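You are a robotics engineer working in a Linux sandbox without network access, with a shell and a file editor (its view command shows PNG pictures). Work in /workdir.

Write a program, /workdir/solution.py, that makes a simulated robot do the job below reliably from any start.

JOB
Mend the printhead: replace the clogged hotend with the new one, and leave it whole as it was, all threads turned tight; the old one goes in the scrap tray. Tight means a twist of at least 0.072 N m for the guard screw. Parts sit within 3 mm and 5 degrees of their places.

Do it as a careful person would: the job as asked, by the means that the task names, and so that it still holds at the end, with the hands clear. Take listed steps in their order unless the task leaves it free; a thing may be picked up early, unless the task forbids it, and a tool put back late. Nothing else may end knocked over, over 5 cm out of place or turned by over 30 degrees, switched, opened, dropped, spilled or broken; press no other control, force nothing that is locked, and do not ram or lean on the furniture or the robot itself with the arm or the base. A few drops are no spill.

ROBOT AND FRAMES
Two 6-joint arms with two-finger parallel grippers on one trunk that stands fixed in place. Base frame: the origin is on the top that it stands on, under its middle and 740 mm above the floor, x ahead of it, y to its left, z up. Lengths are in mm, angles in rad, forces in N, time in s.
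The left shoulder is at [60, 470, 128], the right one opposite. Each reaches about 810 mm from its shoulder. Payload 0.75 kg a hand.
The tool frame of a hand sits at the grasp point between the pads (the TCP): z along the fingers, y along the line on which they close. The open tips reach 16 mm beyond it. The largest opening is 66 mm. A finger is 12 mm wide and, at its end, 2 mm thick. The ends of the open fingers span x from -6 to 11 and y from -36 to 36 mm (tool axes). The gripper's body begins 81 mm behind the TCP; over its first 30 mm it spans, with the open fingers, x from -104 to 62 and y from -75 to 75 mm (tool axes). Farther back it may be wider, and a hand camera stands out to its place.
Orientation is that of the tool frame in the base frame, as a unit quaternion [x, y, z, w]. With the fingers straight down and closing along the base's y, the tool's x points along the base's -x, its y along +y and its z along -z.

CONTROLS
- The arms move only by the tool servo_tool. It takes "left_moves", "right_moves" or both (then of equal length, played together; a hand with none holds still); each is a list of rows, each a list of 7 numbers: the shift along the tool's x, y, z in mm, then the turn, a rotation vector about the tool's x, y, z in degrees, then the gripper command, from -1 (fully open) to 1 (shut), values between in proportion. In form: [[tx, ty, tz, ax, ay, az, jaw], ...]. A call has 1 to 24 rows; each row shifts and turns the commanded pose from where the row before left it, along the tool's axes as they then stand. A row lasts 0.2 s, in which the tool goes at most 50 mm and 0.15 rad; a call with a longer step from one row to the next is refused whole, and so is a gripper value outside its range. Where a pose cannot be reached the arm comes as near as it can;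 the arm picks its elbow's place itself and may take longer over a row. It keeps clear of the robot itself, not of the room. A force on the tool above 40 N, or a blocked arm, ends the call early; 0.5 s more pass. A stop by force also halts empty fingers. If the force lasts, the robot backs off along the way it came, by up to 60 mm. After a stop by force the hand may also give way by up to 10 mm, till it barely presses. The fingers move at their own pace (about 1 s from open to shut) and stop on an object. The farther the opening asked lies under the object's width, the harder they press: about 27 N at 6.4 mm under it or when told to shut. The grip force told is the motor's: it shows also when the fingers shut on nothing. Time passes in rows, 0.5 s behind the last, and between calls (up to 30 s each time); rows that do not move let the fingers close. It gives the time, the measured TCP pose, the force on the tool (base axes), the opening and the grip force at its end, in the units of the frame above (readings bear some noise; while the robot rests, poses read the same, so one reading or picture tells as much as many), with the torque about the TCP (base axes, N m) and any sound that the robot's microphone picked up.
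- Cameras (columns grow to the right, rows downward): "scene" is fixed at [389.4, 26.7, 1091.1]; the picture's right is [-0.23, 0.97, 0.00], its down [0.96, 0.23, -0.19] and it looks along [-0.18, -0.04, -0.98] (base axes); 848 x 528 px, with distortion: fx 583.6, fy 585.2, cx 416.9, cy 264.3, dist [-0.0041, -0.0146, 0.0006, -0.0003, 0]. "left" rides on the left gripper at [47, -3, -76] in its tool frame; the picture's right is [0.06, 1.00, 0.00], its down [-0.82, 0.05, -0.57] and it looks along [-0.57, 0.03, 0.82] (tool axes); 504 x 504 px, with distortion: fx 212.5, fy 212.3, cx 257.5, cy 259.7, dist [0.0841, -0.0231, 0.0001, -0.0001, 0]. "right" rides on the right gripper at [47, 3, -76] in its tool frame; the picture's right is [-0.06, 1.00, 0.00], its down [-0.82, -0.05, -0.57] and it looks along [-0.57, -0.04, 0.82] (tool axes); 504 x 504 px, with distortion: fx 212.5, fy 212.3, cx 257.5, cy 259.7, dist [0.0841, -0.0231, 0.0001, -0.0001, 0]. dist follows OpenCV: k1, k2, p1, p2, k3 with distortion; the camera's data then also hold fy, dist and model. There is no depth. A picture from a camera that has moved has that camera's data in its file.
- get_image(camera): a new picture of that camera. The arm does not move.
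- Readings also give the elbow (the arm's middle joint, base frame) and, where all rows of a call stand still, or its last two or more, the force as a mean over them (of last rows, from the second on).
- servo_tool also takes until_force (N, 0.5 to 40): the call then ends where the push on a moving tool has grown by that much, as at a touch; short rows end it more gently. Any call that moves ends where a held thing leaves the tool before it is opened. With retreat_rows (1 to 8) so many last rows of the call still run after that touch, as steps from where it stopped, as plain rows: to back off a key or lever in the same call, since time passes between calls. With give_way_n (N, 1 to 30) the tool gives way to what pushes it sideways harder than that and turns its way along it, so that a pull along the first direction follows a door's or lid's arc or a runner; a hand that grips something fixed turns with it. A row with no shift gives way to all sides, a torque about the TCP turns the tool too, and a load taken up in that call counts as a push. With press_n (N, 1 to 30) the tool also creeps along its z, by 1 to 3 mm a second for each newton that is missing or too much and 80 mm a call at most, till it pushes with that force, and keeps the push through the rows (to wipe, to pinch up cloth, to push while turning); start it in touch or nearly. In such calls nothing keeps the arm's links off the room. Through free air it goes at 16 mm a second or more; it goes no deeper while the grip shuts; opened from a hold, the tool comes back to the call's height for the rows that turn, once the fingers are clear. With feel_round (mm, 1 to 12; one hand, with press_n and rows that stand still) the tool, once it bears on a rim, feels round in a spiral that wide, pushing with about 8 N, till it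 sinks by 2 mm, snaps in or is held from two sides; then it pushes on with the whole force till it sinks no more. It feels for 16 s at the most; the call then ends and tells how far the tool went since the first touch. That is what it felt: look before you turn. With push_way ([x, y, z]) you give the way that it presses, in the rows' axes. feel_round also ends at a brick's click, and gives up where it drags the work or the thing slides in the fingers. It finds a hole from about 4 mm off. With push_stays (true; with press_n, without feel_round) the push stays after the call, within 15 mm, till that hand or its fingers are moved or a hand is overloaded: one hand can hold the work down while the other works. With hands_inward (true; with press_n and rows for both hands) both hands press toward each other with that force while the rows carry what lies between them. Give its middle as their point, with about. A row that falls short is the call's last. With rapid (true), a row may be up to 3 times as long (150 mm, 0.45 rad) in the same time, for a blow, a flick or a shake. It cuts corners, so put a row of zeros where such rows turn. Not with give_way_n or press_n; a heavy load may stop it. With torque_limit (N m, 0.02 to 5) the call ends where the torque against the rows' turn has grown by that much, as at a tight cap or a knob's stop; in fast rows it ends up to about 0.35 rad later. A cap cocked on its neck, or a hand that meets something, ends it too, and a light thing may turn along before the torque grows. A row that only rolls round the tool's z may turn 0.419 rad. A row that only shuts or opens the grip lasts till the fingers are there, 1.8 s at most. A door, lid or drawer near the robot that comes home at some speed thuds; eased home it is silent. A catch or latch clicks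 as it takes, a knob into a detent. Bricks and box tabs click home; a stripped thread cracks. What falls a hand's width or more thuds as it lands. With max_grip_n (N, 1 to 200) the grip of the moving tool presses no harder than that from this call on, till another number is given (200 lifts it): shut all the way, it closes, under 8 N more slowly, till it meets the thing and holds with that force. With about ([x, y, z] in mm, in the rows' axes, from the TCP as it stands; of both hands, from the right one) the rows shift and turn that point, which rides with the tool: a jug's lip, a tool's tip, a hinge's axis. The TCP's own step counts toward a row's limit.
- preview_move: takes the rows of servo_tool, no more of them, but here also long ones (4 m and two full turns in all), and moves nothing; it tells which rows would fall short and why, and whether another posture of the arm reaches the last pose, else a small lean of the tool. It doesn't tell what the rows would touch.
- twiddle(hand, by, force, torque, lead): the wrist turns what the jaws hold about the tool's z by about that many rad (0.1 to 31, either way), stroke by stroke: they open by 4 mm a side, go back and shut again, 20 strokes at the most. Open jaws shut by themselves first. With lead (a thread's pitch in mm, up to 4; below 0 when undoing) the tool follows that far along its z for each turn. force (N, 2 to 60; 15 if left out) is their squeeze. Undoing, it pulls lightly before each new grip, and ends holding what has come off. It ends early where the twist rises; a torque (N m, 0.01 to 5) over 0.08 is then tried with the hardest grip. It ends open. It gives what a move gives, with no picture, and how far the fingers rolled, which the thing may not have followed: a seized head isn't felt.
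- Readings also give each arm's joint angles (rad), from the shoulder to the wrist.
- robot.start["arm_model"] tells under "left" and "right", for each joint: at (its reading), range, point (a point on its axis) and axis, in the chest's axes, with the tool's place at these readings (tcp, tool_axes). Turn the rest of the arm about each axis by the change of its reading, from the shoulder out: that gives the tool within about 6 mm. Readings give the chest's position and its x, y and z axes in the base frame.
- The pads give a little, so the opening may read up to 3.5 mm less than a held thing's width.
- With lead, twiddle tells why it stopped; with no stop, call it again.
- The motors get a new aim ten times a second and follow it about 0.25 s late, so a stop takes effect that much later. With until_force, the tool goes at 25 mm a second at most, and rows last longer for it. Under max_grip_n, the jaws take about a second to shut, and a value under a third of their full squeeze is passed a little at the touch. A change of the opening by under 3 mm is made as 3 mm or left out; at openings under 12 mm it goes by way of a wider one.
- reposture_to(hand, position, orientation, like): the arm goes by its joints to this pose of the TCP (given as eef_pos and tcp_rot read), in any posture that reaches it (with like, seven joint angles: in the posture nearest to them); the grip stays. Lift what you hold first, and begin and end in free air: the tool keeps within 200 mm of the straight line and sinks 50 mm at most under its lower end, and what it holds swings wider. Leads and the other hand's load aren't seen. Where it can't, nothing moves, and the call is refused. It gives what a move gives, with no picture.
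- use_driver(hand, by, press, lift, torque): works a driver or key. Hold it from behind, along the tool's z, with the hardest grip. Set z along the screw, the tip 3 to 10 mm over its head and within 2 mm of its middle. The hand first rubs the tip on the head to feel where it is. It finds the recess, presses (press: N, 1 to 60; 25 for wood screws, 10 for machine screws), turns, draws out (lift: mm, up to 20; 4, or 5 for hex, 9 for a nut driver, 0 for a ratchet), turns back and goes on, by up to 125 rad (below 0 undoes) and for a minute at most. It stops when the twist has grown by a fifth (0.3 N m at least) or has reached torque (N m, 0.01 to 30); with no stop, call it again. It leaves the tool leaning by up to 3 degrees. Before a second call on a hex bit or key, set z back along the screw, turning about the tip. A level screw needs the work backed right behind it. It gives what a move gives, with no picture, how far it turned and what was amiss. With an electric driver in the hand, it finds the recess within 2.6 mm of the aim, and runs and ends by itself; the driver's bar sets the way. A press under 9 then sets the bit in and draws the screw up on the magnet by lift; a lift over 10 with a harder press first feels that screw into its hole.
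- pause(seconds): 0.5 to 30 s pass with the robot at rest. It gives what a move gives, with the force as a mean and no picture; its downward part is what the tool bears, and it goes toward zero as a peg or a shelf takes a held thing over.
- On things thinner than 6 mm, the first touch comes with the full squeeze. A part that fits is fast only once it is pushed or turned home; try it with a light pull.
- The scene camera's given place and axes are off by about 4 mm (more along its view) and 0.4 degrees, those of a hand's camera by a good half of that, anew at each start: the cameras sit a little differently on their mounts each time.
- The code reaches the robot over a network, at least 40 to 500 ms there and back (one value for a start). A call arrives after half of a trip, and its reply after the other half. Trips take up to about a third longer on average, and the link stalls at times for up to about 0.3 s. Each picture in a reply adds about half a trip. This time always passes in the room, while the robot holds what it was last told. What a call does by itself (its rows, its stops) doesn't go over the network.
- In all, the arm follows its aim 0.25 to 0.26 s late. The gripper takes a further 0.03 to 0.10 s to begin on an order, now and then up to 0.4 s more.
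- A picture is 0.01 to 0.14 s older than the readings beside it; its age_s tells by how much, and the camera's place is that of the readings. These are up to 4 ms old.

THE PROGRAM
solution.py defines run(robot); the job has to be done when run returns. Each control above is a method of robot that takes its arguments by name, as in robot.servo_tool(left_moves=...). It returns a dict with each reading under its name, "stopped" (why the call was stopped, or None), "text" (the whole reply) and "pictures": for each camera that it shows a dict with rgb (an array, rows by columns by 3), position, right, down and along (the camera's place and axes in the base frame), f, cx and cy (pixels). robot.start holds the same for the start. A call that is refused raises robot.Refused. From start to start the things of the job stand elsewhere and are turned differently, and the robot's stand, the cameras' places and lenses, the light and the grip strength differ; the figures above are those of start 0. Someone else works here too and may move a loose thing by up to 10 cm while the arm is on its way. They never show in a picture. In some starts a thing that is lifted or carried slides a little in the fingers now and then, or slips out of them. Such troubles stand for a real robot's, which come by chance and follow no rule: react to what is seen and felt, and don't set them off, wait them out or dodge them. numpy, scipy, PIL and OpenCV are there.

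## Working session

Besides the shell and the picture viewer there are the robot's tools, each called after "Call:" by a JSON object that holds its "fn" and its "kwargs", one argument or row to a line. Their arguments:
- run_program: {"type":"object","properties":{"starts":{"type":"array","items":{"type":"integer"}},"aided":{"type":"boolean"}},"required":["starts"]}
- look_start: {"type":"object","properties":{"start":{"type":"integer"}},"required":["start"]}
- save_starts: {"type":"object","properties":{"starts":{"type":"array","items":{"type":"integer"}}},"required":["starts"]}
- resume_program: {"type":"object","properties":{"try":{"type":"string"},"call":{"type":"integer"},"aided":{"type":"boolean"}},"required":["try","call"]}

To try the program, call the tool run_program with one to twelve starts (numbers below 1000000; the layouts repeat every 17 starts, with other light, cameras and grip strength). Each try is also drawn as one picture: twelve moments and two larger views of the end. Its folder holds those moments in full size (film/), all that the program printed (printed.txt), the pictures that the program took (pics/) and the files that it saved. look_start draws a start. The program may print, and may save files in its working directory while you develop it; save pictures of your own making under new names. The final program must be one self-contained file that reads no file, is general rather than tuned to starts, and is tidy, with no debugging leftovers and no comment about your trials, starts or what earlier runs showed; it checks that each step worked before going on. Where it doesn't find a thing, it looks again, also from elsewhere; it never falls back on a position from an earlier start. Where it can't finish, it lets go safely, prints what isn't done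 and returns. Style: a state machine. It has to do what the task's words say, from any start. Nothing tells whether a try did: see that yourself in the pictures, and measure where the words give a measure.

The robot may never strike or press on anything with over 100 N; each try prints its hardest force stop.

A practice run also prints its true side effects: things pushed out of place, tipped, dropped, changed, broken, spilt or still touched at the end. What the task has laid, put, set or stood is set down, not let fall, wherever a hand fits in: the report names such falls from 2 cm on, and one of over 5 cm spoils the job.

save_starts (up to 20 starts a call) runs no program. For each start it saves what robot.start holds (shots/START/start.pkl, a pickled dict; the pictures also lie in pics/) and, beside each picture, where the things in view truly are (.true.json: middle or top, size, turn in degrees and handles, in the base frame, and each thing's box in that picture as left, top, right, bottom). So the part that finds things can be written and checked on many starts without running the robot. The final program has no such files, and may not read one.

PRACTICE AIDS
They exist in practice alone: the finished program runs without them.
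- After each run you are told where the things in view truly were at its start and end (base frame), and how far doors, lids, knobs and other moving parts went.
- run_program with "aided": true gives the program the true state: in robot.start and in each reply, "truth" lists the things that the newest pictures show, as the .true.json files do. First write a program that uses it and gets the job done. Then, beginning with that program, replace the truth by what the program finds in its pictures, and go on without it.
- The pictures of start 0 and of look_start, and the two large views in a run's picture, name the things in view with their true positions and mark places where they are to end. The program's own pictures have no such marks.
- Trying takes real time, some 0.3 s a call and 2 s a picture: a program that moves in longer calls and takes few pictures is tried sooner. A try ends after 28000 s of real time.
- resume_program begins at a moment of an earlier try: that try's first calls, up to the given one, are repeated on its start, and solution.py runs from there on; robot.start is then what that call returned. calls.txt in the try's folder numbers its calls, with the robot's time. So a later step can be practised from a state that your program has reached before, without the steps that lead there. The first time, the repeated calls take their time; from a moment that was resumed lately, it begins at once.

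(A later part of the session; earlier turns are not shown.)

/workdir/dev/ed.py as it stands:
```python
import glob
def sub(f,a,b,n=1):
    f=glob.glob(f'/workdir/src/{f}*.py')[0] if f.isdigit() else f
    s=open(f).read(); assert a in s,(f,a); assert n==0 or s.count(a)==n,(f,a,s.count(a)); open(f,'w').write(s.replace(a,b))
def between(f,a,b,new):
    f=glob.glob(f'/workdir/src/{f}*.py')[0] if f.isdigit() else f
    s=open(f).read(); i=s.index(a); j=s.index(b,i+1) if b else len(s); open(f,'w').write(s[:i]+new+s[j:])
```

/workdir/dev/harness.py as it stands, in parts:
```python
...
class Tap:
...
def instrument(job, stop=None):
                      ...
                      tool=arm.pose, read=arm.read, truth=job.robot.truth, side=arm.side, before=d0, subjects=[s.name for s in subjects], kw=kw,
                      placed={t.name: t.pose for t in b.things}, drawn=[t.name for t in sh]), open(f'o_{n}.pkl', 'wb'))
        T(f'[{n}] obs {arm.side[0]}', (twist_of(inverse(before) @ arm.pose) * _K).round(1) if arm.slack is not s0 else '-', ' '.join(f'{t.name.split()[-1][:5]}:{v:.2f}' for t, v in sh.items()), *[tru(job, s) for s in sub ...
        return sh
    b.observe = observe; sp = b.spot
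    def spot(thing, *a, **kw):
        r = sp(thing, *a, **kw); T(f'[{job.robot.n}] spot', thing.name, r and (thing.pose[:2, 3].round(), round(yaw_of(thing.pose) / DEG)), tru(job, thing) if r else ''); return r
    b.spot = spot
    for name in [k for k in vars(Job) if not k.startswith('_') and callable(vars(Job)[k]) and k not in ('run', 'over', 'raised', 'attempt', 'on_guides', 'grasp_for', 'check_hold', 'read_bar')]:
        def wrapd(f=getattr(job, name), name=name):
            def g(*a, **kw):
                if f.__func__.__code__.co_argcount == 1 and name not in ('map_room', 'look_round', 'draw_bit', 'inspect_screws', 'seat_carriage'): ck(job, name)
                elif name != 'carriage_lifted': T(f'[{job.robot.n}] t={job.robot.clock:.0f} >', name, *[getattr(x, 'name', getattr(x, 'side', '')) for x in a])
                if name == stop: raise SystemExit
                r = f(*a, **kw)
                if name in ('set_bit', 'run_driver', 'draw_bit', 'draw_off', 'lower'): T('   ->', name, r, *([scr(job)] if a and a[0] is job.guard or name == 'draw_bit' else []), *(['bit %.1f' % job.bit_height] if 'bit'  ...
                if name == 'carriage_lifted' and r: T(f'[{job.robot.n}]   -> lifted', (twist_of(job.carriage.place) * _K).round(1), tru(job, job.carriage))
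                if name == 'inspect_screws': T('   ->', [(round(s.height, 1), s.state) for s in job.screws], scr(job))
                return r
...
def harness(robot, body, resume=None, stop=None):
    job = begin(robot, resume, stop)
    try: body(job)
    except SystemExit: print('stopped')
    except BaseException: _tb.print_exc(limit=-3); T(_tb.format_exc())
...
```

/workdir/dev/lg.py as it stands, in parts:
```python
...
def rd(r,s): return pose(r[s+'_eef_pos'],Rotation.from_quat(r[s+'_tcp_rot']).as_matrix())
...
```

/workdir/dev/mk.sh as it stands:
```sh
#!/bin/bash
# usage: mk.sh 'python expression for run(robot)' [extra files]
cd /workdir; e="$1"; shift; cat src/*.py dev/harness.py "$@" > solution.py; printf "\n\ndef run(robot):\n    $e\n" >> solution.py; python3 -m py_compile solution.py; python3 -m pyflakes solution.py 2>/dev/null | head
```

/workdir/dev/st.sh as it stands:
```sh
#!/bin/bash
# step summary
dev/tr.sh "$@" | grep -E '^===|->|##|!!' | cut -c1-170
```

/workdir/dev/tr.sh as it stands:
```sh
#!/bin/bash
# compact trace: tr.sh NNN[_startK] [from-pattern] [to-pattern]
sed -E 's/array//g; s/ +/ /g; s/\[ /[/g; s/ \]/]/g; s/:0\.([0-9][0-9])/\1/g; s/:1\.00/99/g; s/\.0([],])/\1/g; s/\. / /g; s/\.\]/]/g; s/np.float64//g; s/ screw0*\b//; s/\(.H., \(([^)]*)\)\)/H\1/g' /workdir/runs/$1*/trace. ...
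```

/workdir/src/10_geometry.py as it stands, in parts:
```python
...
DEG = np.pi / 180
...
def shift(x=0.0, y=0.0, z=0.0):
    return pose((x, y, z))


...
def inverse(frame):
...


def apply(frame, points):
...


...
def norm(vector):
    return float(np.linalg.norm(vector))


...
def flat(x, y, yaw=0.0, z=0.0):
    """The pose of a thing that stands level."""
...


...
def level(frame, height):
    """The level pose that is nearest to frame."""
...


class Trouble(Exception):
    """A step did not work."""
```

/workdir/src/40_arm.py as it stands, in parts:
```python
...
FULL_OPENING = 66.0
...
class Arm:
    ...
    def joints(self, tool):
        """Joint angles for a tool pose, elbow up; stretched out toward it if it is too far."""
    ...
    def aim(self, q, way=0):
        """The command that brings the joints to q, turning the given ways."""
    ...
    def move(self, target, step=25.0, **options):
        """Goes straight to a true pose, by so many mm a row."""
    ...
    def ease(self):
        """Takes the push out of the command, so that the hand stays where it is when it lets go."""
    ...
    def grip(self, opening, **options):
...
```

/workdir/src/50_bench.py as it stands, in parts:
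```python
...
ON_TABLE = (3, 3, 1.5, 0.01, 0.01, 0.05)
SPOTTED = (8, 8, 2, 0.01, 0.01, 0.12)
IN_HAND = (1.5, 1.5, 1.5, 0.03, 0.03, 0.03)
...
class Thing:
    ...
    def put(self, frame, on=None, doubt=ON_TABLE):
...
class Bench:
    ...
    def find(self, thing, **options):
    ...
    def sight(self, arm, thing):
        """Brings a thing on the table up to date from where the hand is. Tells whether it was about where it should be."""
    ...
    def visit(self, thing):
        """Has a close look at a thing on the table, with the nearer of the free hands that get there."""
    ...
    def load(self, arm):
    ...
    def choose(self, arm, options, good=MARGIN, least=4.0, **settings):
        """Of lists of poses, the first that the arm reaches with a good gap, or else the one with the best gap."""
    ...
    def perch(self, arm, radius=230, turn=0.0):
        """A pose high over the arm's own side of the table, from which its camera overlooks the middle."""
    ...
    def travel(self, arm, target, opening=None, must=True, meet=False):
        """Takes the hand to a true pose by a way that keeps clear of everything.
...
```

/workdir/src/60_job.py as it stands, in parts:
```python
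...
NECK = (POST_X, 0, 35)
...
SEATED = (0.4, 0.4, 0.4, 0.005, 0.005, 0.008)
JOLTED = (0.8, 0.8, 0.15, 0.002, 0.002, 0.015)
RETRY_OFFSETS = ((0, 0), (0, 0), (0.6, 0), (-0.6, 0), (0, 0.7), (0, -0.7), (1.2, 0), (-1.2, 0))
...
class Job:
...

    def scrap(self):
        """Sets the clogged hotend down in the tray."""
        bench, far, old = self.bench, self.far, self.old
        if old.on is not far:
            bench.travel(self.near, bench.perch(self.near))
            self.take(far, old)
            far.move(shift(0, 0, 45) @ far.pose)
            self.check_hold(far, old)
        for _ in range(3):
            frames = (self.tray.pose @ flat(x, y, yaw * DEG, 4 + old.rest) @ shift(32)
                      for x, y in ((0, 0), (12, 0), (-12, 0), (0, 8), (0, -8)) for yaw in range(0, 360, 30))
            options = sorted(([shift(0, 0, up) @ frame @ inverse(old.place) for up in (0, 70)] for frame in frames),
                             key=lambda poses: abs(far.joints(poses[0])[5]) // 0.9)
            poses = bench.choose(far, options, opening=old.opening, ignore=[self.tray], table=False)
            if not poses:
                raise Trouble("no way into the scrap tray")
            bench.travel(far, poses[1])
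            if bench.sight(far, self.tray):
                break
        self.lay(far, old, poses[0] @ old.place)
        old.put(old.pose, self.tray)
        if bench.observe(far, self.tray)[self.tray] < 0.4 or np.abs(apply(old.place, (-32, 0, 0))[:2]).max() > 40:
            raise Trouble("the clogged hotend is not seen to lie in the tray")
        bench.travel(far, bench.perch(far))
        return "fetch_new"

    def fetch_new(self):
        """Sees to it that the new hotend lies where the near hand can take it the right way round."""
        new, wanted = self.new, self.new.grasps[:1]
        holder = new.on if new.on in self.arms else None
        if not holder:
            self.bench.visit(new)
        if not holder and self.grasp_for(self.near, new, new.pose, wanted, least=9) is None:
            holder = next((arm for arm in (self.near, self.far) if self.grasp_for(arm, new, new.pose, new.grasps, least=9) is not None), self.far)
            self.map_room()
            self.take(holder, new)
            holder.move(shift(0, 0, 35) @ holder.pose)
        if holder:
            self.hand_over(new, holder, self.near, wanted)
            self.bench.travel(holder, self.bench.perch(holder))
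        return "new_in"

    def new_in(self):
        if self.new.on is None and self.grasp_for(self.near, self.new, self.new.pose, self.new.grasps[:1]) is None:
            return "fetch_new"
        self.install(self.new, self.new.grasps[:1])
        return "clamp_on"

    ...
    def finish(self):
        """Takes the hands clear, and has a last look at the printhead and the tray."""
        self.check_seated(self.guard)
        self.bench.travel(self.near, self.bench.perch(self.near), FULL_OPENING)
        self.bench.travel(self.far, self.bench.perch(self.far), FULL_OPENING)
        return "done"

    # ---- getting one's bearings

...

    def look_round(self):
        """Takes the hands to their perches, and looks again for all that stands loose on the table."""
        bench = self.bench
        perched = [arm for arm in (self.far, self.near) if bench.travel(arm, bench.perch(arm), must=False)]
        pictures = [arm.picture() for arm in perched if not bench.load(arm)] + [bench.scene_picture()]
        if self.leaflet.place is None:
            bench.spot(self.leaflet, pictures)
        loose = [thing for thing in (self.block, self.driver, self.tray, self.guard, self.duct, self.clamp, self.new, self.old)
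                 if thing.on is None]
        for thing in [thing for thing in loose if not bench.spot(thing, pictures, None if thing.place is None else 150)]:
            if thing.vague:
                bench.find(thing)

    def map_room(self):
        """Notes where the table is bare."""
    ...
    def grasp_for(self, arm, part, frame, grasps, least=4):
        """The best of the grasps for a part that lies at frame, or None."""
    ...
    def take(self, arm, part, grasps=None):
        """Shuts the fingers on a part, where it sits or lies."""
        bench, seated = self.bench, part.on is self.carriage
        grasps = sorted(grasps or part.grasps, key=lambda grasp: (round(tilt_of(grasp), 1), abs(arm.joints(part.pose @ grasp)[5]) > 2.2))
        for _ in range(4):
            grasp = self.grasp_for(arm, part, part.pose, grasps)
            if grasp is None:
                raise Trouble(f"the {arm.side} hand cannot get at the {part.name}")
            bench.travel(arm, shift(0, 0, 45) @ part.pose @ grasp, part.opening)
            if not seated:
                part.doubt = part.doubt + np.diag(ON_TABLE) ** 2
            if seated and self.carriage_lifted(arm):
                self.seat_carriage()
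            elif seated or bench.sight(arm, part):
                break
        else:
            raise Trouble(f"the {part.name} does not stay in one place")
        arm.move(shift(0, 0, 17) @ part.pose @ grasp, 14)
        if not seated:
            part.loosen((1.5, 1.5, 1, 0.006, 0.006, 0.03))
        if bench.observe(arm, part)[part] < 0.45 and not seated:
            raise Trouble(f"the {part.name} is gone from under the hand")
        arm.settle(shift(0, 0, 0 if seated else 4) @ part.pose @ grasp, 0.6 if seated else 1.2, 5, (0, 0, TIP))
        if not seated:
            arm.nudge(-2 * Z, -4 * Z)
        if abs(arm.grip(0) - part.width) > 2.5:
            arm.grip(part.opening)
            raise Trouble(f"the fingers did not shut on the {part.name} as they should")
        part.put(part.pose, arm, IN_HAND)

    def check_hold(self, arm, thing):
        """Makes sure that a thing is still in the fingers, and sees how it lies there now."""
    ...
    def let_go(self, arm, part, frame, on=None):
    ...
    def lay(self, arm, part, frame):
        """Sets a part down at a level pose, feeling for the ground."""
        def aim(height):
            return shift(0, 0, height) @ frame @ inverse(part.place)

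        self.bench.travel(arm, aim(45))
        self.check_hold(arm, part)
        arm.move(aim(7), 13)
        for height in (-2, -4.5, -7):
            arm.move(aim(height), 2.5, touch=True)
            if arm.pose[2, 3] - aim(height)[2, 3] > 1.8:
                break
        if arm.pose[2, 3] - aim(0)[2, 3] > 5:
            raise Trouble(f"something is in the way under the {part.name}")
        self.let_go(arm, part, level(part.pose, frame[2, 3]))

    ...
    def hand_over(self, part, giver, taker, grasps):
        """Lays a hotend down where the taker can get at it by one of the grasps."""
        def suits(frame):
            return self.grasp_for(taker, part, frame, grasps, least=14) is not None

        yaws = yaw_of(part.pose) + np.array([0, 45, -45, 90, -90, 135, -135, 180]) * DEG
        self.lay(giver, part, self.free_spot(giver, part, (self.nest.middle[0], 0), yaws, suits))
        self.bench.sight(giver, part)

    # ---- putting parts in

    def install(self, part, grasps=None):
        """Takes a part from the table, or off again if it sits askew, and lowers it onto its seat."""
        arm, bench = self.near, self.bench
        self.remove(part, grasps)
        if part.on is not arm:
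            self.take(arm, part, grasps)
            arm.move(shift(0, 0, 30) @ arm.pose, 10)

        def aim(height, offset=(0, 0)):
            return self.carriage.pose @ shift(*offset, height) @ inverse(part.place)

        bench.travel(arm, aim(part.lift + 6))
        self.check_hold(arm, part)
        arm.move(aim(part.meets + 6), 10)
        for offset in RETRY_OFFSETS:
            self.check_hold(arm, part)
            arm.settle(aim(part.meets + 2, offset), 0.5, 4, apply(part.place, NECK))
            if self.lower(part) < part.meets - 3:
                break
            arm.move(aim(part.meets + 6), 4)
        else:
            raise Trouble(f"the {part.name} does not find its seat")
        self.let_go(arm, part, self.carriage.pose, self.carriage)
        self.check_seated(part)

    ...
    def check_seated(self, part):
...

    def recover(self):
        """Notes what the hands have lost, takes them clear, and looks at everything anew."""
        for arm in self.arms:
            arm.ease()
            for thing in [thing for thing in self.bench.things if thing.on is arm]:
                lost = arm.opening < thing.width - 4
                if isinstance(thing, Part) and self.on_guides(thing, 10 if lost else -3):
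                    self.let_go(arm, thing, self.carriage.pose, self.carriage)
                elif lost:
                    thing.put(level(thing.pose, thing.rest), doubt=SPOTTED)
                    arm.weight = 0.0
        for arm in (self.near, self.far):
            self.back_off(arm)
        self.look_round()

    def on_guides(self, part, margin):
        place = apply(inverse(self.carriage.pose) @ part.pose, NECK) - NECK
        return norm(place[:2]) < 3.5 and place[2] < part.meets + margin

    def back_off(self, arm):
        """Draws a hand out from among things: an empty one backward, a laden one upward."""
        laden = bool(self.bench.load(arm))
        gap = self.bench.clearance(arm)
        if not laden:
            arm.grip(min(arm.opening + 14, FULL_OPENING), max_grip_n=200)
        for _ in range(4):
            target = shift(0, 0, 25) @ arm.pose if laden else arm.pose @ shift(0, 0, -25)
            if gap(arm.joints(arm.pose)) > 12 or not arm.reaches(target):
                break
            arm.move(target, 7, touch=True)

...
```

View /tmp/a.png

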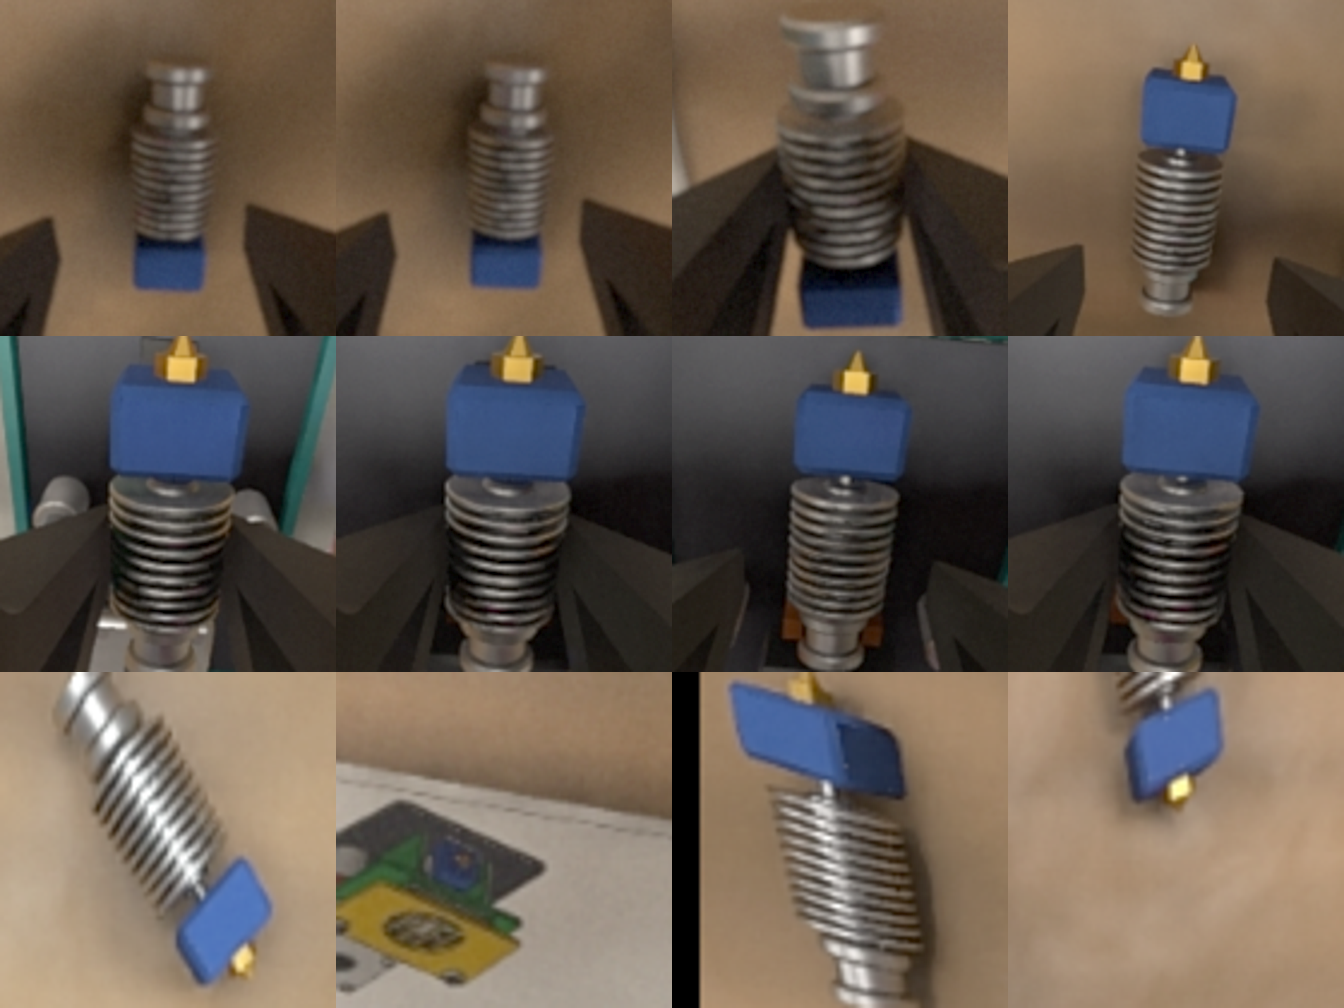

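```bash
cd /workdir && python3 - <<'E'
import sys; sys.path.insert(0,'dev')
from ed import *
sub('60','''JOLTED = (0.8''','''ASKEW = (4, 4, 4, 0.1, 0.1, 0.1)
JOLTED = (0.8''')
between('60','    def scrap(self)','    def fetch_new','''    def scrap(self):
        """Sets the clogged hotend down in the tray, and sees that it lies there."""
        bench, far, old = self.bench, self.far, self.old
        if old.on in (self.carriage, self.near):
            return "old_out"
        if old.on is None and self.in_tray(old) and (old.vague or self.tray.vague):
            bench.visit(old)
            bench.visit(self.tray)
        if old.on is None and not self.in_tray(old):
            if self.grasp_for(far, old, old.pose, old.grasps) is None:
                self.map_room()
                self.pick_up(self.near, old)
                return "old_out"
            bench.travel(self.near, bench.perch(self.near))
            self.pick_up(far, old)
        if old.on is far:
            self.lay(far, old, self.place_in_tray())
            bench.sight(far, self.tray)
            bench.sight(far, old)
        if not self.in_tray(old):
            raise Trouble("the clogged hotend does not lie in the tray")
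        bench.travel(far, bench.perch(far))
        return "fetch_new"

''')
between('60','    def fetch_new','    def new_in','''    def fetch_new(self):
        """Sees to it that the new hotend lies where the near hand can take it the right way round."""
        new, wanted = self.new, self.new.grasps[:1]
        if new.on is None:
            self.bench.visit(new)
            if self.grasp_for(self.near, new, new.pose, wanted, least=9) is None:
                able = (arm for least in (9, 2) for arm in (self.near, self.far)
                        if self.grasp_for(arm, new, new.pose, new.grasps, least) is not None)
                self.map_room()
                self.pick_up(next(able, self.far), new)
        if new.on in self.arms:
            holder = new.on
            self.hand_over(new, holder, self.near, wanted)
            self.bench.travel(holder, self.bench.perch(holder))
        return "new_in"

''')
sub('60','''        self.check_seated(self.guard)
        self.bench.travel(self.near, self.bench.perch(self.near), FULL_OPENING)
        self.bench.travel(self.far, self.bench.perch(self.far), FULL_OPENING)
        return "done"''','''        self.check_seated(self.guard)
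        self.look_round()
        self.scrap()
        for arm in self.arms:
            self.bench.travel(arm, self.bench.perch(arm), FULL_OPENING)
        return "done"''')
sub('60','''    def look_round(self):
        """Takes the hands to their perches, and looks again for all that stands loose on the table."""''','''    def look_round(self, fallen=()):
        """Takes the hands to their perches, and looks again for all that stands loose on the table.

        A part that has fallen over the printhead, and does not show beside it, is looked for on the carriage.
        """''')
sub('60','''        for thing in [thing for thing in loose if not bench.spot(thing, pictures, None if thing.place is None else 150)]:
            if thing.vague:
                bench.find(thing)
''','''        missing = [thing for thing in loose if not bench.spot(thing, pictures, None if thing.place is None else 150)]
        for thing in loose:
            if thing in fallen and (np.abs(apply(inverse(self.nest.pose), thing.middle)[:2]) < (72, 55)).all():
                frame = level(thing.pose, 0) if thing is self.new and thing not in missing else self.carriage.pose
                thing.put(frame, self.carriage, SEATED if thing is self.old else ASKEW)
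            elif thing in missing and thing.vague:
                bench.find(thing)
''')
sub('60','''        grasps = sorted(grasps or part.grasps, key''','''        opening = part.opening + 18 * (seated and part in (self.old, self.new))
        grasps = sorted(grasps or part.grasps, key''')
sub('60','''shift(0, 0, 45) @ part.pose @ grasp, part.opening)
            if not seated:''','''shift(0, 0, 45) @ part.pose @ grasp, opening)
            if not seated:''')
sub('60','''            arm.grip(part.opening)
            raise Trouble(f"the fingers did not shut on the {part.name} as they should")
        part.put(part.pose, arm, IN_HAND)
''','''            if arm.opening < 3:
                part.put(level(part.pose, part.rest), doubt=SPOTTED)
            arm.grip(opening)
            raise Trouble(f"the fingers did not shut on the {part.name} as they should")
        part.put(part.pose, arm, IN_HAND)

    def pick_up(self, arm, part, grasps=None):
        self.take(arm, part, grasps)
        arm.move(shift(0, 0, 35) @ arm.pose, 12)
        self.check_hold(arm, part)
''')
sub('60','''            self.take(arm, part, grasps)
            arm.move(shift(0, 0, 30) @ arm.pose, 10)
''','''            self.pick_up(arm, part, grasps)
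''')
sub('60','''aim(0)[2, 3] > 5:''','''aim(0)[2, 3] > 8:''')
sub('60','''    # ---- putting parts in
''','''    def in_tray(self, hotend):
        ends = apply(inverse(self.tray.pose) @ hotend.pose, [(-62, 0, 23), (-2, 0, 23)])
        return (np.abs(ends[:, :2]) < (62, 52)).all()

    def place_in_tray(self):
        """Brings the clogged hotend over the tray, wherever that now stands, and gives the pose for it there."""
        bench, far, old = self.bench, self.far, self.old
        for _ in range(4):
            frames = (self.tray.pose @ flat(x, y, yaw * DEG, 4 + old.rest) @ shift(32)
                      for x, y in ((0, 0), (12, 0), (-12, 0), (0, 8), (0, -8)) for yaw in range(0, 360, 30))
            options = sorted(([shift(0, 0, up) @ frame @ inverse(old.place) for up in (0, 70)] for frame in frames),
                             key=lambda poses: abs(far.joints(poses[0])[5]) // 0.9)
            poses = bench.choose(far, options, opening=old.opening, ignore=[self.tray], table=False)
            if not poses:
                raise Trouble("no way into the scrap tray")
            bench.travel(far, poses[1])
            self.tray.doubt = self.tray.doubt + np.diag(ON_TABLE) ** 2
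            if bench.sight(far, self.tray):
                return poses[0] @ old.place
        raise Trouble("the scrap tray does not stay in one place")

    # ---- putting parts in
''')
between('60','    def recover(self)','    def back_off','''    def recover(self):
        """Notes what the hands have lost, takes them clear, and looks at everything anew."""
        fallen = []
        for arm in self.arms:
            arm.ease()
            for thing in [thing for thing in self.bench.things if thing.on is arm]:
                if arm.opening < thing.width - 4:
                    thing.put(level(thing.pose, thing.rest), doubt=SPOTTED)
                    fallen.append(thing)
                    arm.weight = 0.0
                elif isinstance(thing, Part) and self.on_guides(thing):
                    self.let_go(arm, thing, self.carriage.pose, self.carriage)
        for arm in (self.near, self.far):
            self.back_off(arm)
        self.look_round(fallen)

    def on_guides(self, part):
        place = apply(inverse(self.carriage.pose) @ part.pose, NECK) - NECK
        return norm(place[:2]) < 2.5 and place[2] < part.meets - 3

''')
sub('60','''            arm.grip(min(arm.opening + 14, FULL_OPENING), max_grip_n=200)''','''            arm.grip(np.clip(arm.opening + 14, 30, FULL_OPENING), max_grip_n=200)''')
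sub('60','''perched = [arm for arm in (self.far, self.near) if bench.travel(arm, bench.perch(arm), must=False)]''','''perched = [arm for arm in (self.far, self.near)
                   if bench.travel(arm, bench.perch(arm), None if bench.load(arm) else FULL_OPENING, must=False)]''')
sub('dev/harness.py',"'on_guides', ","'on_guides', 'in_tray', ")
sub('dev/harness.py',"'inspect_screws', 'seat_carriage'): ck","'inspect_screws', 'seat_carriage', 'place_in_tray'): ck")
E
dev/mk.sh "harness(robot, lambda j: j.run())"
```

```text
(no output)
```

Call:
{"fn": "run_program", "kwargs": {
  "starts": [2,1,7],
  "aided": true
}}

```text
start 2: the program ran to its end; ended at 678 s after 509 calls; force stops 0; side effects: none; picture: runs/063_start2/film.png
truly, at the start (base frame, mm): new hotend middle [41.0, -123.0, 11.0], turned -133.0 degrees; neck clamp middle [181.0, 70.0, 35.0], turned -90.0 degrees; fan duct middle [162.0, 70.0, 29.0], turned -90.0 degrees; small fan middle [159.0, 70.0, 49.0], turned -90.0 degrees; fan guard middle [162.0, 70.0, 53.0], turned -90.0 degrees; guard screw middle [181.0, 40.0, 54.0], turned -90.0 degrees; clogged hotend middle [156.0, 70.0, 23.0], turned -90.0 degrees; scrap tray top [68.0, -275.0, 4.0], turned -90.0 degrees; electric cross screwdriver middle [247.0, -191.0, 159.0], turned -111.0 degrees; cross screwdriver middle [276.0, -113.0, 101.0], turned -111.0 degrees; way bar (green end pushed in: it drives in; red: o middle [252.0, -193.0, 108.0], slid to -5.0 (shut -5.0, open 5.0); leaflet middle [482.0, 96.0, 133.0], turned -84.0 degrees; tool block middle [261.0, -151.0, 35.0], turned -111.0 degrees; printhead carriage middle [188.0, 70.0, 30.0], turned -90.0 degrees; scrap tray middle [68.0, -275.0, 13.0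], turned -90.0 degrees
truly, at the end (base frame, mm): new hotend middle [157.0, 70.0, 23.0], turned -89.0 degrees; neck clamp middle [182.0, 69.0, 35.0], turned -90.0 degrees; fan duct middle [130.0, 327.0, 19.0], turned 82.0 degrees; small fan middle [70.0, 299.0, 12.0], turned 143.0 degrees; fan guard middle [124.0, 207.0, 3.0], turned -88.0 degrees; guard screw middle [141.0, 236.0, 7.0], turned 113.0 degrees; guard screw middle [144.0, 178.0, 7.0], turned -85.0 degrees; clogged hotend middle [67.0, -270.0, 15.0], turned -31.0 degrees; scrap tray top [66.0, -273.0, 4.0], turned -90.0 degrees; electric cross screwdriver middle [248.0, -190.0, 159.0], turned -110.0 degrees; way bar (green end pushed in: it drives in; red: o middle [252.0, -192.0, 108.0], slid to -5.0 (shut -5.0, open 5.0); cross screwdriver middle [276.0, -113.0, 101.0], turned -111.0 degrees; electric cross screwdriver shaft middle [247.0, -190.0, 55.0], turned to 9839.8 degrees (shut 0.0, open 360.0); scrap tray middle [66.0, -273.0, 13.0], turned -90.0 degrees; screw block middle [48.0, 240.0, 7.0], turned -90.0 degrees; tool block middle [262.0, -151.0, 35.0], turned -111.0 degrees
truly, parts that move: way bar (green end pushed in: it drives in; red: o slides from -5 (shut) to 5 (open) mm: -5 at the start, -5 to -5 on the way, -5 at the end; electric cross screwdriver shaft turns from 0 (shut) to 360 (open) degrees: -0 at the start, -0 to 9839.8 on the way, 9839.8 at the end
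Trouble: the clogged hotend is not where it was
Trouble: stopped in row 4 (left hand): the held thing left the tool; the commanded pose is now the measured one
Trouble: the fingers did not shut on the fan duct as they should
Trouble: the fan duct is not where it was
Trouble: the fan duct is not where it was
Trouble: the fan duct is not where it was
Trouble: the fan duct is not where it was
Not done: duct_on, guard_on, tighten, finish
t 678.1 calls 509

start 1: the program ran to its end; ended at 791 s after 654 calls; force stops 2, the hardest at 47 N; side effects: none; picture: runs/063_start1/film.png
truly, at the start (base frame, mm): new hotend middle [149.0, -201.0, 11.0], turned -4.0 degrees; fan duct middle [112.0, 120.0, 29.0], turned -90.0 degrees; small fan middle [109.0, 120.0, 49.0], turned -90.0 degrees; fan guard middle [112.0, 120.0, 53.0], turned -90.0 degrees; guard screw middle [131.0, 150.0, 54.0], turned -90.0 degrees; clogged hotend middle [106.0, 120.0, 23.0], turned -90.0 degrees; scrap tray top [18.0, -225.0, 4.0], turned -90.0 degrees; cross screwdriver middle [296.0, -169.0, 101.0], turned -103.0 degrees; electric cross screwdriver middle [277.0, -250.0, 159.0], turned -103.0 degrees; leaflet middle [435.0, 142.0, 133.0], turned -81.0 degrees; way bar (green end pushed in: it drives in; red: o middle [282.0, -252.0, 108.0], slid to -5.0 (shut -5.0, open 5.0); tool block middle [286.0, -209.0, 35.0], turned -103.0 degrees; electric cross screwdriver shaft middle [277.0, -251.0, 55.0], turned to -0.0 degrees (shut 0.0, open 360.0); printhead carriage middle [138.0, 120.0, 30.0], turned -90.0 degrees; scrap tray middle [18.0, -225.0, 13.0], turned -90.0 degrees; screw block middle [-2.0, 290.0, 7.0], turned -90.0 degrees
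truly, at the end (base frame, mm): new hotend middle [140.0, 351.0, 11.0], turned 180.0 degrees; neck clamp middle [9.0, 194.0, 5.0], turned -90.0 degrees; fan duct middle [146.0, 249.0, 19.0], turned -94.0 degrees; small fan middle [185.0, 201.0, 9.0], turned 97.0 degrees; fan guard middle [83.0, 254.0, 3.0], turned -90.0 degrees; guard screw middle [102.0, 283.0, 7.0], turned -144.0 degrees; guard screw middle [103.0, 223.0, 7.0], turned 144.0 degrees; clogged hotend middle [12.0, -227.0, 15.0], turned -1.0 degrees; scrap tray top [18.0, -224.0, 4.0], turned -90.0 degrees; electric cross screwdriver middle [277.0, -251.0, 159.0], turned -103.0 degrees; way bar (green end pushed in: it drives in; red: o middle [281.0, -252.0, 108.0], slid to -5.0 (shut -5.0, open 5.0); cross screwdriver middle [295.0, -169.0, 101.0], turned -104.0 degrees; electric cross screwdriver shaft middle [275.0, -250.0, 55.0], turned to 7480.5 degrees (shut 0.0, open 360.0); tool block middle [285.0, -209.0, 35.0], turned -104.0 degrees; printhead carriage middle [138.0, 120.0, 30.0], turned -90.0 degrees; scrap tray middle [18.0, -224.0, 13.0], turned -90.0 degrees
truly, parts that move: way bar (green end pushed in: it drives in; red: o slides from -5 (shut) to 5 (open) mm: -5 at the start, -5 to -5 on the way, -5 at the end; electric cross screwdriver shaft turns from 0 (shut) to 360 (open) degrees: -0 at the start, -0 to 7480.5 on the way, 7480.5 at the end
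Trouble: stopped in row 11 (left hand): the held thing left the tool; the commanded pose is now the measured one
Trouble: the scrap tray is not where it was
Trouble: the left hand cannot get at the new hotend
Trouble: the new hotend does not find its seat
Trouble: the new hotend does not find its seat
Trouble: the new hotend does not find its seat
Trouble: stopped in row 1 (left hand): the force on the tool passed its limit at 41 N (the readings are from after the stop); the commanded pose is now the measured one
Trouble: stopped in row 4 (left hand): the force on the tool passed its limit at 47 N (the readings are from after the stop); the commanded pose is now the measured one
Not done: new_in, clamp_on, duct_on, guard_on, tighten, finish
t 791.3 calls 654

start 7: the program ran to its end; ended at 888 s after 708 calls; force stops 0; side effects: none; picture: runs/063_start7/film.png
truly, at the start (base frame, mm): new hotend middle [111.0, -82.0, 11.0], turned 61.0 degrees; fan duct middle [162.0, 70.0, 29.0], turned -90.0 degrees; small fan middle [159.0, 70.0, 49.0], turned -90.0 degrees; fan guard middle [162.0, 70.0, 53.0], turned -90.0 degrees; guard screw middle [181.0, 100.0, 54.0], turned -90.0 degrees; guard screw middle [181.0, 40.0, 54.0], turned -90.0 degrees; clogged hotend middle [156.0, 70.0, 23.0], turned -90.0 degrees; scrap tray top [126.0, -235.0, 4.0], turned -115.0 degrees; cross screwdriver middle [307.0, -222.0, 101.0], turned -79.0 degrees; leaflet middle [443.0, 117.0, 133.0], turned -85.0 degrees; electric cross screwdriver middle [324.0, -303.0, 159.0], turned -79.0 degrees; way bar (green end pushed in: it drives in; red: o middle [329.0, -303.0, 108.0], slid to -5.0 (shut -5.0, open 5.0); tool block middle [315.0, -262.0, 35.0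], turned -79.0 degrees; printhead carriage middle [188.0, 70.0, 30.0], turned -90.0 degrees; electric cross screwdriver shaft middle [324.0, -304.0, 55.0], turned to -0.0 degrees (shut 0.0, open 360.0); scrap tray middle [126.0, -235.0, 13.0], turned -115.0 degrees
truly, at the end (base frame, mm): new hotend middle [19.0, 166.0, 11.0], turned -136.0 degrees; neck clamp middle [219.0, 204.0, 5.0], turned -90.0 degrees; fan duct middle [60.0, 76.0, 28.0], turned -85.0 degrees; small fan middle [61.0, 65.0, 5.0], turned -83.0 degrees; fan guard middle [130.0, 206.0, 3.0], turned -90.0 degrees; guard screw middle [148.0, 235.0, 7.0], turned -116.0 degrees; guard screw middle [149.0, 175.0, 7.0], turned -153.0 degrees; clogged hotend middle [132.0, -236.0, 15.0], turned -54.0 degrees; scrap tray top [130.0, -240.0, 4.0], turned -115.0 degrees; electric cross screwdriver middle [324.0, -303.0, 159.0], turned -92.0 degrees; cross screwdriver middle [307.0, -222.0, 101.0], turned -79.0 degrees; way bar (green end pushed in: it drives in; red: o middle [329.0, -304.0, 108.0], slid to -5.0 (shut -5.0, open 5.0); scrap tray middle [130.0, -240.0, 13.0], turned -115.0 degrees; screw block middle [48.0, 240.0, 7.0], turned -90.0 degrees; electric cross screwdriver shaft middle [323.0, -304.0, 55.0], turned to 9751.7 degrees (shut 0.0, open 360.0); tool block middle [314.0, -262.0, 35.0], turned -79.0 degrees
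truly, parts that move: way bar (green end pushed in: it drives in; red: o slides from -5 (shut) to 5 (open) mm: -5 at the start, -5 to -5 on the way, -5 at the end; electric cross screwdriver shaft turns from 0 (shut) to 360 (open) degrees: -0 at the start, -0 to 9751.7 on the way, 9751.7 at the end
Trouble: the fan duct has slipped from the fingers
Trouble: the fan duct has slipped from the fingers
Trouble: the scrap tray is not where it was
Trouble: stopped in row 3 (left hand): the held thing left the tool; the commanded pose is now the measured one
Trouble: the new hotend does not find its seat
Trouble: the new hotend does not find its seat
Trouble: the new hotend does not find its seat
Trouble: the new hotend does not find its seat
Trouble: the new hotend does not find its seat
Not done: new_in, clamp_on, duct_on, guard_on, tighten, finish
t 888.3 calls 708
```

```bash
cd /workdir; for s in 2 1 7; do echo "#### $s"; dev/st.sh 063_start$s | grep -vE 'draw_bit|set_bit True|run_driver True|draw_off True' | cut -c1-110; done
```

```text
#### 2
=== survey call 0 t=0
=== calibrate call 8 t=11
=== unscrew call 33 t=53
=== take_driver call 33 t=53
 -> set_bit False bit 1.2
=== stow_driver call 122 t=175
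 -> [((4.1), 'loose'), ((3.9), 'loose')] [([181, 100, 58], 113, 0), ([181, 40, 58], -94, 0)]
=== guard_off call 138 t=198
=== duct_off call 165 t=231
=== clamp_off call 190 t=268
=== old_out call 214 t=298
=== scrap call 240 t=328
[261] ## Trouble: the clogged hotend is not where it was
=== recover call 261 t=355
=== scrap call 270 t=364
=== fetch_new call 275 t=378
=== new_in call 300 t=410
 -> lower 6.457164861827287
 -> lower 5.043423657935023
 -> lower 7.0585128479361
 -> lower 4.697040621552887
 -> lower 3.324327423529482
=== clamp_on call 361 t=470
[382] !! None stopped in row 2 (left hand): it sank and bears again, or is held from two sides; the commanded 
 -> lower -0.15037942888362466
=== duct_on call 388 t=506
[403] !! None stopped in row 4 (left hand): the held thing left the tool; the commanded pose is now the measur
[403] ## Trouble: stopped in row 4 (left hand): the held thing left the tool; the commanded pose is now the me
=== recover call 403 t=524
=== duct_on call 413 t=533
[414] !! thud None
[415] -> lifted [0.1 0.3 0 -0.4 1.6 -0.6] est[187.7 72.9 30] true[188 70 30] y-90.0/-90.0 t1.7/0
[428] ## Trouble: the fingers did not shut on the fan duct as they should
=== recover call 428 t=561
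=== duct_on call 455 t=595
[460] ## Trouble: the fan duct is not where it was
=== recover call 460 t=605
=== duct_on call 469 t=617
[474] ## Trouble: the fan duct is not where it was
=== recover call 474 t=631
=== duct_on call 483 t=641
[487] ## Trouble: the fan duct is not where it was
=== recover call 487 t=649
=== duct_on call 496 t=657
[498] ## Trouble: the fan duct is not where it was
=== recover call 498 t=664
[509] ## Not done: duct_on, guard_on, tighten, finish
=== end call 509 t=678
[509] ## t 678.1 calls 509
#### 1
=== survey call 0 t=0
=== calibrate call 8 t=11
=== unscrew call 33 t=52
=== take_driver call 33 t=52
=== stow_driver call 110 t=157
 -> [((4.1), 'loose'), ((5.5), 'loose')] [([131, 150, 58], -145, 0), ([131, 89, 58], 148, 0)]
=== guard_off call 128 t=183
=== duct_off call 158 t=217
[177] !! None stopped in row 11 (left hand): the held thing left the tool; the commanded pose is now the measu
[177] ## Trouble: stopped in row 11 (left hand): the held thing left the tool; the commanded pose is now the m
=== recover call 177 t=246
=== duct_off call 186 t=254
=== clamp_off call 186 t=254
=== old_out call 216 t=303
=== scrap call 245 t=333
[266] ## Trouble: the scrap tray is not where it was
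=== recover call 266 t=363
=== scrap call 275 t=371
=== fetch_new call 280 t=382
=== new_in call 309 t=421
[313] ## Trouble: the left hand cannot get at the new hotend
=== recover call 313 t=426
=== new_in call 322 t=435
=== fetch_new call 322 t=435
=== new_in call 348 t=469
 -> lower 6.145157156471761
 -> lower 5.295619026360235
 -> lower 7.057834730288278
 -> lower 6.098150123979579
 -> lower 7.700387251740807
 -> lower 7.28183669561821
 -> lower 8.577195963883376
 -> lower 6.486100980753754
[420] ## Trouble: the new hotend does not find its seat
=== recover call 420 t=538
=== new_in call 428 t=546
 -> lower 7.836782108381655
 -> lower 7.9730175349984265
 -> lower 8.171977678078505
 -> lower 11.710164256282276
 -> lower 12.851849842654005
 -> lower 11.430709179211142
 -> lower 14.533451152870654
 -> lower 10.460194031330595
[493] ## Trouble: the new hotend does not find its seat
=== recover call 493 t=613
=== new_in call 501 t=621
 -> lower 12.34264605693076
 -> lower 13.905972448696296
 -> lower 12.737590194141944
 -> lower 13.335510253801466
 -> lower 11.680162083887346
 -> lower 13.946402158757252
 -> lower 10.956084289835673
 -> lower 12.656443730001854
[568] ## Trouble: the new hotend does not find its seat
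=== recover call 568 t=690
=== new_in call 576 t=697
 -> lower 13.094137016398484
 -> lower 13.577915444301183
 -> lower 14.28569136770124
 -> lower 10.108956328599369
 -> lower 16.062671108257632
[623] !! None stopped in row 1 (left hand): the force on the tool passed its limit at 41 N (the readings are f
[623] ## Trouble: stopped in row 1 (left hand): the force on the tool passed its limit at 41 N (the readings a
=== recover call 623 t=749
[636] !! None stopped in row 4 (left hand): the force on the tool passed its limit at 47 N (the readings are f
[636] ## Trouble: stopped in row 4 (left hand): the force on the tool passed its limit at 47 N (the readings a
=== recover call 636 t=767
[654] ## Not done: new_in, clamp_on, duct_on, guard_on, tighten, finish
=== end call 654 t=791
[654] ## t 791.3 calls 654
#### 7
=== survey call 0 t=0
=== calibrate call 8 t=12
=== unscrew call 33 t=55
=== take_driver call 33 t=55
=== stow_driver call 108 t=158
 -> [((5.5), 'loose'), ((4.1), 'loose')] [([181, 100, 58], -119, 0), ([181, 40, 58], -155, 0)]
=== guard_off call 125 t=182
=== duct_off call 155 t=219
[178] ## Trouble: the fan duct has slipped from the fingers
=== recover call 178 t=265
=== duct_off call 187 t=272
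[203] ## Trouble: the fan duct has slipped from the fingers
=== recover call 203 t=304
=== duct_off call 212 t=311
=== clamp_off call 212 t=311
[223] -> lifted [0.5 0.3 1 -1.5 -0.2 -0.1] est[195.8 75.6 31] true[188 71 31] y-89.3/-90.0 t1.5/1
 -> draw_off False
=== old_out call 253 t=379
=== scrap call 280 t=410
[301] ## Trouble: the scrap tray is not where it was
=== recover call 301 t=440
=== scrap call 310 t=449
=== fetch_new call 315 t=460
=== new_in call 345 t=499
[357] !! None stopped in row 3 (left hand): the held thing left the tool; the commanded pose is now the measur
[357] ## Trouble: stopped in row 3 (left hand): the held thing left the tool; the commanded pose is now the me
=== recover call 357 t=517
=== new_in call 366 t=526
 -> lower 6.146281330619814
 -> lower 6.86852391833385
 -> lower 8.243921296062638
 -> lower 6.094780514055174
 -> lower 5.909660554875998
 -> lower 7.821970144257477
 -> lower 8.170532497346422
 -> lower 6.340640077275516
[436] ## Trouble: the new hotend does not find its seat
=== recover call 436 t=607
=== new_in call 444 t=615
 -> lower 6.9278567981690315
 -> lower 7.395434854152619
 -> lower 7.4817670463832755
 -> lower 7.247321749545321
 -> lower 6.477714456833226
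 -> lower 7.254354906214388
 -> lower 8.11167321105318
 -> lower 6.617239639972013
[506] ## Trouble: the new hotend does not find its seat
=== recover call 506 t=681
=== new_in call 514 t=688
 -> lower 7.131180380739579
 -> lower 6.935673438984011
 -> lower 7.013932138321806
 -> lower 6.807202443081934
 -> lower 7.326640621464627
 -> lower 8.291641927790188
 -> lower 9.374240132150206
 -> lower 6.540257847638955
[565] ## Trouble: the new hotend does not find its seat
=== recover call 565 t=739
=== new_in call 573 t=747
 -> lower 8.642943925911567
 -> lower 8.08934482838442
 -> lower 9.446545185626789
 -> lower 6.767036433515031
 -> lower 8.498903619501206
 -> lower 9.258475109708293
 -> lower 9.731545078773337
 -> lower 6.958570692118315
[622] ## Trouble: the new hotend does not find its seat
=== recover call 622 t=794
=== new_in call 630 t=802
 -> lower 9.351733308272593
 -> lower 9.01510185251184
 -> lower 10.802492355330699
 -> lower 8.474434723872868
 -> lower 8.661094820775702
 -> lower 9.188997130664845
 -> lower 8.916456602317226
 -> lower 7.578545846338237
[690] ## Trouble: the new hotend does not find its seat
=== recover call 690 t=864
[708] ## Not done: new_in, clamp_on, duct_on, guard_on, tighten, finish
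=== end call 708 t=888
[708] ## t 888.3 calls 708
```

```bash
cd /workdir && cat >> dev/lg.py <<'E'
def hist(run,side,a,b,*names):
    for n,k,kw,r in load(run):
        if a<=n<=b and k!='get_image':
            mv=np.array(kw.get(side+'_moves',[[0]*7]))
            if side+'_moves' not in kw: continue
            print(n,f"{r['clock']:.0f}",len(mv),'%.0f/%.0f'%(np.linalg.norm(mv[:,:3],axis=1).max(),np.linalg.norm(mv[:,3:6],axis=1).max()),apply(rd(r,side),(3.8,0,16)).round(1),'op',r[side+'_opening'],'gf',round(r[side+'_gripper_force']),np.round(r[side+'_contact_force']).astype(int),r.get('heard') or '',(r['stopped'] or '')[:18],*[(*map(int,t['centre']),int(t['yaw']),t['tilt']) for t in r.get('truth',[]) if any(m in t['name'] for m in names)])
E
python3 - <<'E'
import sys; sys.path.insert(0,'dev')
from lg import *
for a in (('063_start2','left',396,403),('063_start1','left',165,177),('063_start7','left',164,178),('063_start7','left',195,203)):
    print(a); hist(*a,'duct','small fan')
E
```

```text
('063_start2', 'left', 396, 403)
396 516 3 23/2 [211.6 184.1  66.9] op 51.0 gf 33 [ 1  0 -6]   (215, 190, 54, -89, 0) (212, 189, 74, -89, 0)
398 518 7 27/1 [157.3  66.2 102.6] op 51.0 gf 33 [-1 10 -2]   (162, 72, 89, -89, 1) (159, 72, 109, -89, 1)
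400 520 5 14/1 [159.4  62.2  71.8] op 51.0 gf 32 [-1  0 17]   (164, 68, 59, -90, 1) (161, 68, 79, -90, 1)
402 522 4 15/2 [157.9  60.6  69.3] op 51.0 gf 33 [-3  5 26]   (163, 67, 58, -90, 4) (159, 66, 78, -90, 4)
403 524 4 8/1 [152.8  66.5  44.6] op 20.8 gf 33 [ 1 -4 -2]  stopped in row 4 ( (176, 69, 74, -91, 73) (156, 69, 77, -91, 73)
('063_start1', 'left', 165, 177)
165 225 4 21/2 [103.  108.9  44.7] op 65.9 gf 0 [ 0 -2  4]   (112, 120, 29, -89, 0) (109, 120, 49, -89, 0)
166 227 4 20/2 [104.1 109.6  43.1] op 65.9 gf 0 [-1  1  3]   (112, 120, 29, -89, 0) (109, 120, 49, -89, 0)
167 228 4 21/2 [103.  108.9  44.5] op 65.9 gf 0 [-1 -2  4]   (112, 120, 29, -89, 0) (109, 120, 49, -89, 0)
168 230 2 0/0 [103.7 108.5  43.7] op 51.1 gf 22 [ 0 -2  5]   (111, 120, 29, -90, 0) (108, 120, 49, -90, 0)
169 234 16 8/3 [104.6 108.4  50.1] op 51.1 gf 22 [-2  9 -2]   (112, 120, 35, -90, 0) (109, 120, 56, -90, 0)
170 234 2 7/1 [105.  108.5  51.7] op 51.1 gf 22 [ 0  2 -5]   (112, 120, 37, -90, 0) (109, 120, 57, -90, 0)
171 236 3 4/0 [104.8 108.7  55. ] op 51.1 gf 22 [ 0  0 -7]   (112, 120, 41, -90, 1) (109, 120, 61, -90, 1)
172 240 16 7/3 [104.5 109.2  58.7] op 51.1 gf 22 [-2  8 -2]   (111, 120, 44, -90, 1) (108, 121, 64, -90, 1)
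173 241 2 7/1 [104.6 108.7  61.2] op 51.1 gf 22 [ 2  2 -6]   (112, 120, 47, -90, 1) (109, 120, 67, -90, 1)
175 242 5 8/0 [104.6 110.4  97. ] op 51.1 gf 22 [ 1  0 -7]   (111, 121, 82, -90, 1) (108, 121, 102, -90, 1)
177 246 11 30/1 [165.7 242.4  80.3] op 0.0 gf 13 [-2  4  0]  stopped in row 11  (146, 249, 19, -94, 0) (185, 201, 9, 97, 9)
('063_start7', 'left', 164, 178)
164 230 2 0/0 [160.4  74.2  43.1] op 51.0 gf 31 [0 1 4]   (162, 70, 29, -90, 0) (159, 71, 49, -90, 0)
165 234 16 7/3 [159.7  74.9  44.9] op 51.0 gf 31 [-4  7 -6]   (161, 71, 31, -90, 2) (159, 71, 51, -90, 2)
166 239 16 4/3 [158.4  75.2  47. ] op 44.9 gf 30 [-4  7 -3]   (162, 71, 31, -90, 4) (161, 71, 51, -90, 4)
167 240 3 6/1 [159.3  75.   50.5] op 44.9 gf 30 [-2  4 -8]   (163, 71, 34, -90, 4) (162, 71, 55, -90, 4)
168 244 16 7/4 [158.5  75.4  49.6] op 44.9 gf 30 [-3  9 -5]   (163, 71, 33, -90, 3) (161, 71, 53, -90, 3)
169 247 16 4/3 [158.4  75.7  50. ] op 44.9 gf 30 [-3  7 -6]   (163, 71, 33, -90, 2) (161, 71, 53, -90, 2)
170 251 16 4/3 [159.1  75.2  50.4] op 44.5 gf 29 [-3  8 -5]   (163, 71, 32, -90, 2) (161, 71, 52, -90, 2)
172 253 3 5/1 [158.7  75.6  52.3] op 44.5 gf 29 [ 0 -4 -8]   (163, 71, 34, -90, 2) (161, 71, 54, -90, 2)
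173 257 16 8/3 [158.3  75.3  56. ] op 44.5 gf 29 [-5  8  0]   (162, 71, 38, -90, 2) (160, 71, 58, -90, 2)
174 258 3 5/0 [158.1  75.2  59.8] op 44.5 gf 29 [-2  4 -4]   (162, 71, 42, -90, 2) (160, 71, 62, -90, 2)
175 259 3 4/0 [158.5  75.2  62.3] op 44.5 gf 29 [-2 -1 -4]   (163, 71, 44, -90, 2) (161, 70, 64, -90, 2)
176 263 16 7/3 [159.4  75.5  64.4] op 44.5 gf 29 [-3 10 -1]   (164, 71, 47, -90, 2) (161, 71, 67, -90, 2)
178 265 5 12/1 [158.3  76.3  94.3] op 44.5 gf 29 [ 0 -1 -6]   (163, 71, 76, -90, 2) (161, 71, 96, -90, 2)
('063_start7', 'left', 195, 203)
195 287 2 0/0 [157.1  72.   48.7] op 51.0 gf 31 [ 1 -6  5]   (161, 69, 35, -81, 13) (154, 66, 54, -81, 13)
196 290 16 11/3 [154.5  70.6  54.3] op 45.1 gf 31 [-5  9  0]   (161, 69, 41, -82, 11) (154, 66, 60, -82, 11)
197 292 3 9/1 [154.3  70.9  57.2] op 45.1 gf 30 [-2  2 -5]   (161, 69, 44, -82, 12) (154, 66, 63, -82, 12)
198 293 3 6/1 [154.3  71.7  58.4] op 45.1 gf 30 [-2 -2 -6]   (161, 70, 45, -82, 12) (154, 67, 64, -82, 12)
199 297 16 7/4 [154.   71.   62.5] op 45.1 gf 30 [-4 11 -2]   (161, 69, 49, -82, 12) (154, 66, 68, -82, 12)
200 298 3 6/0 [154.   72.1  63.1] op 45.1 gf 30 [-2 -5 -5]   (160, 71, 50, -81, 12) (154, 67, 69, -81, 12)
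201 302 16 7/4 [153.6  71.1  67.2] op 45.1 gf 30 [-5 12 -1]   (160, 69, 54, -82, 12) (154, 66, 73, -82, 12)
203 304 5 15/1 [158.6  72.4 100.4] op 45.1 gf 30 [-1 -2 -6]   (165, 71, 87, -81, 13) (159, 67, 106, -81, 13)
```

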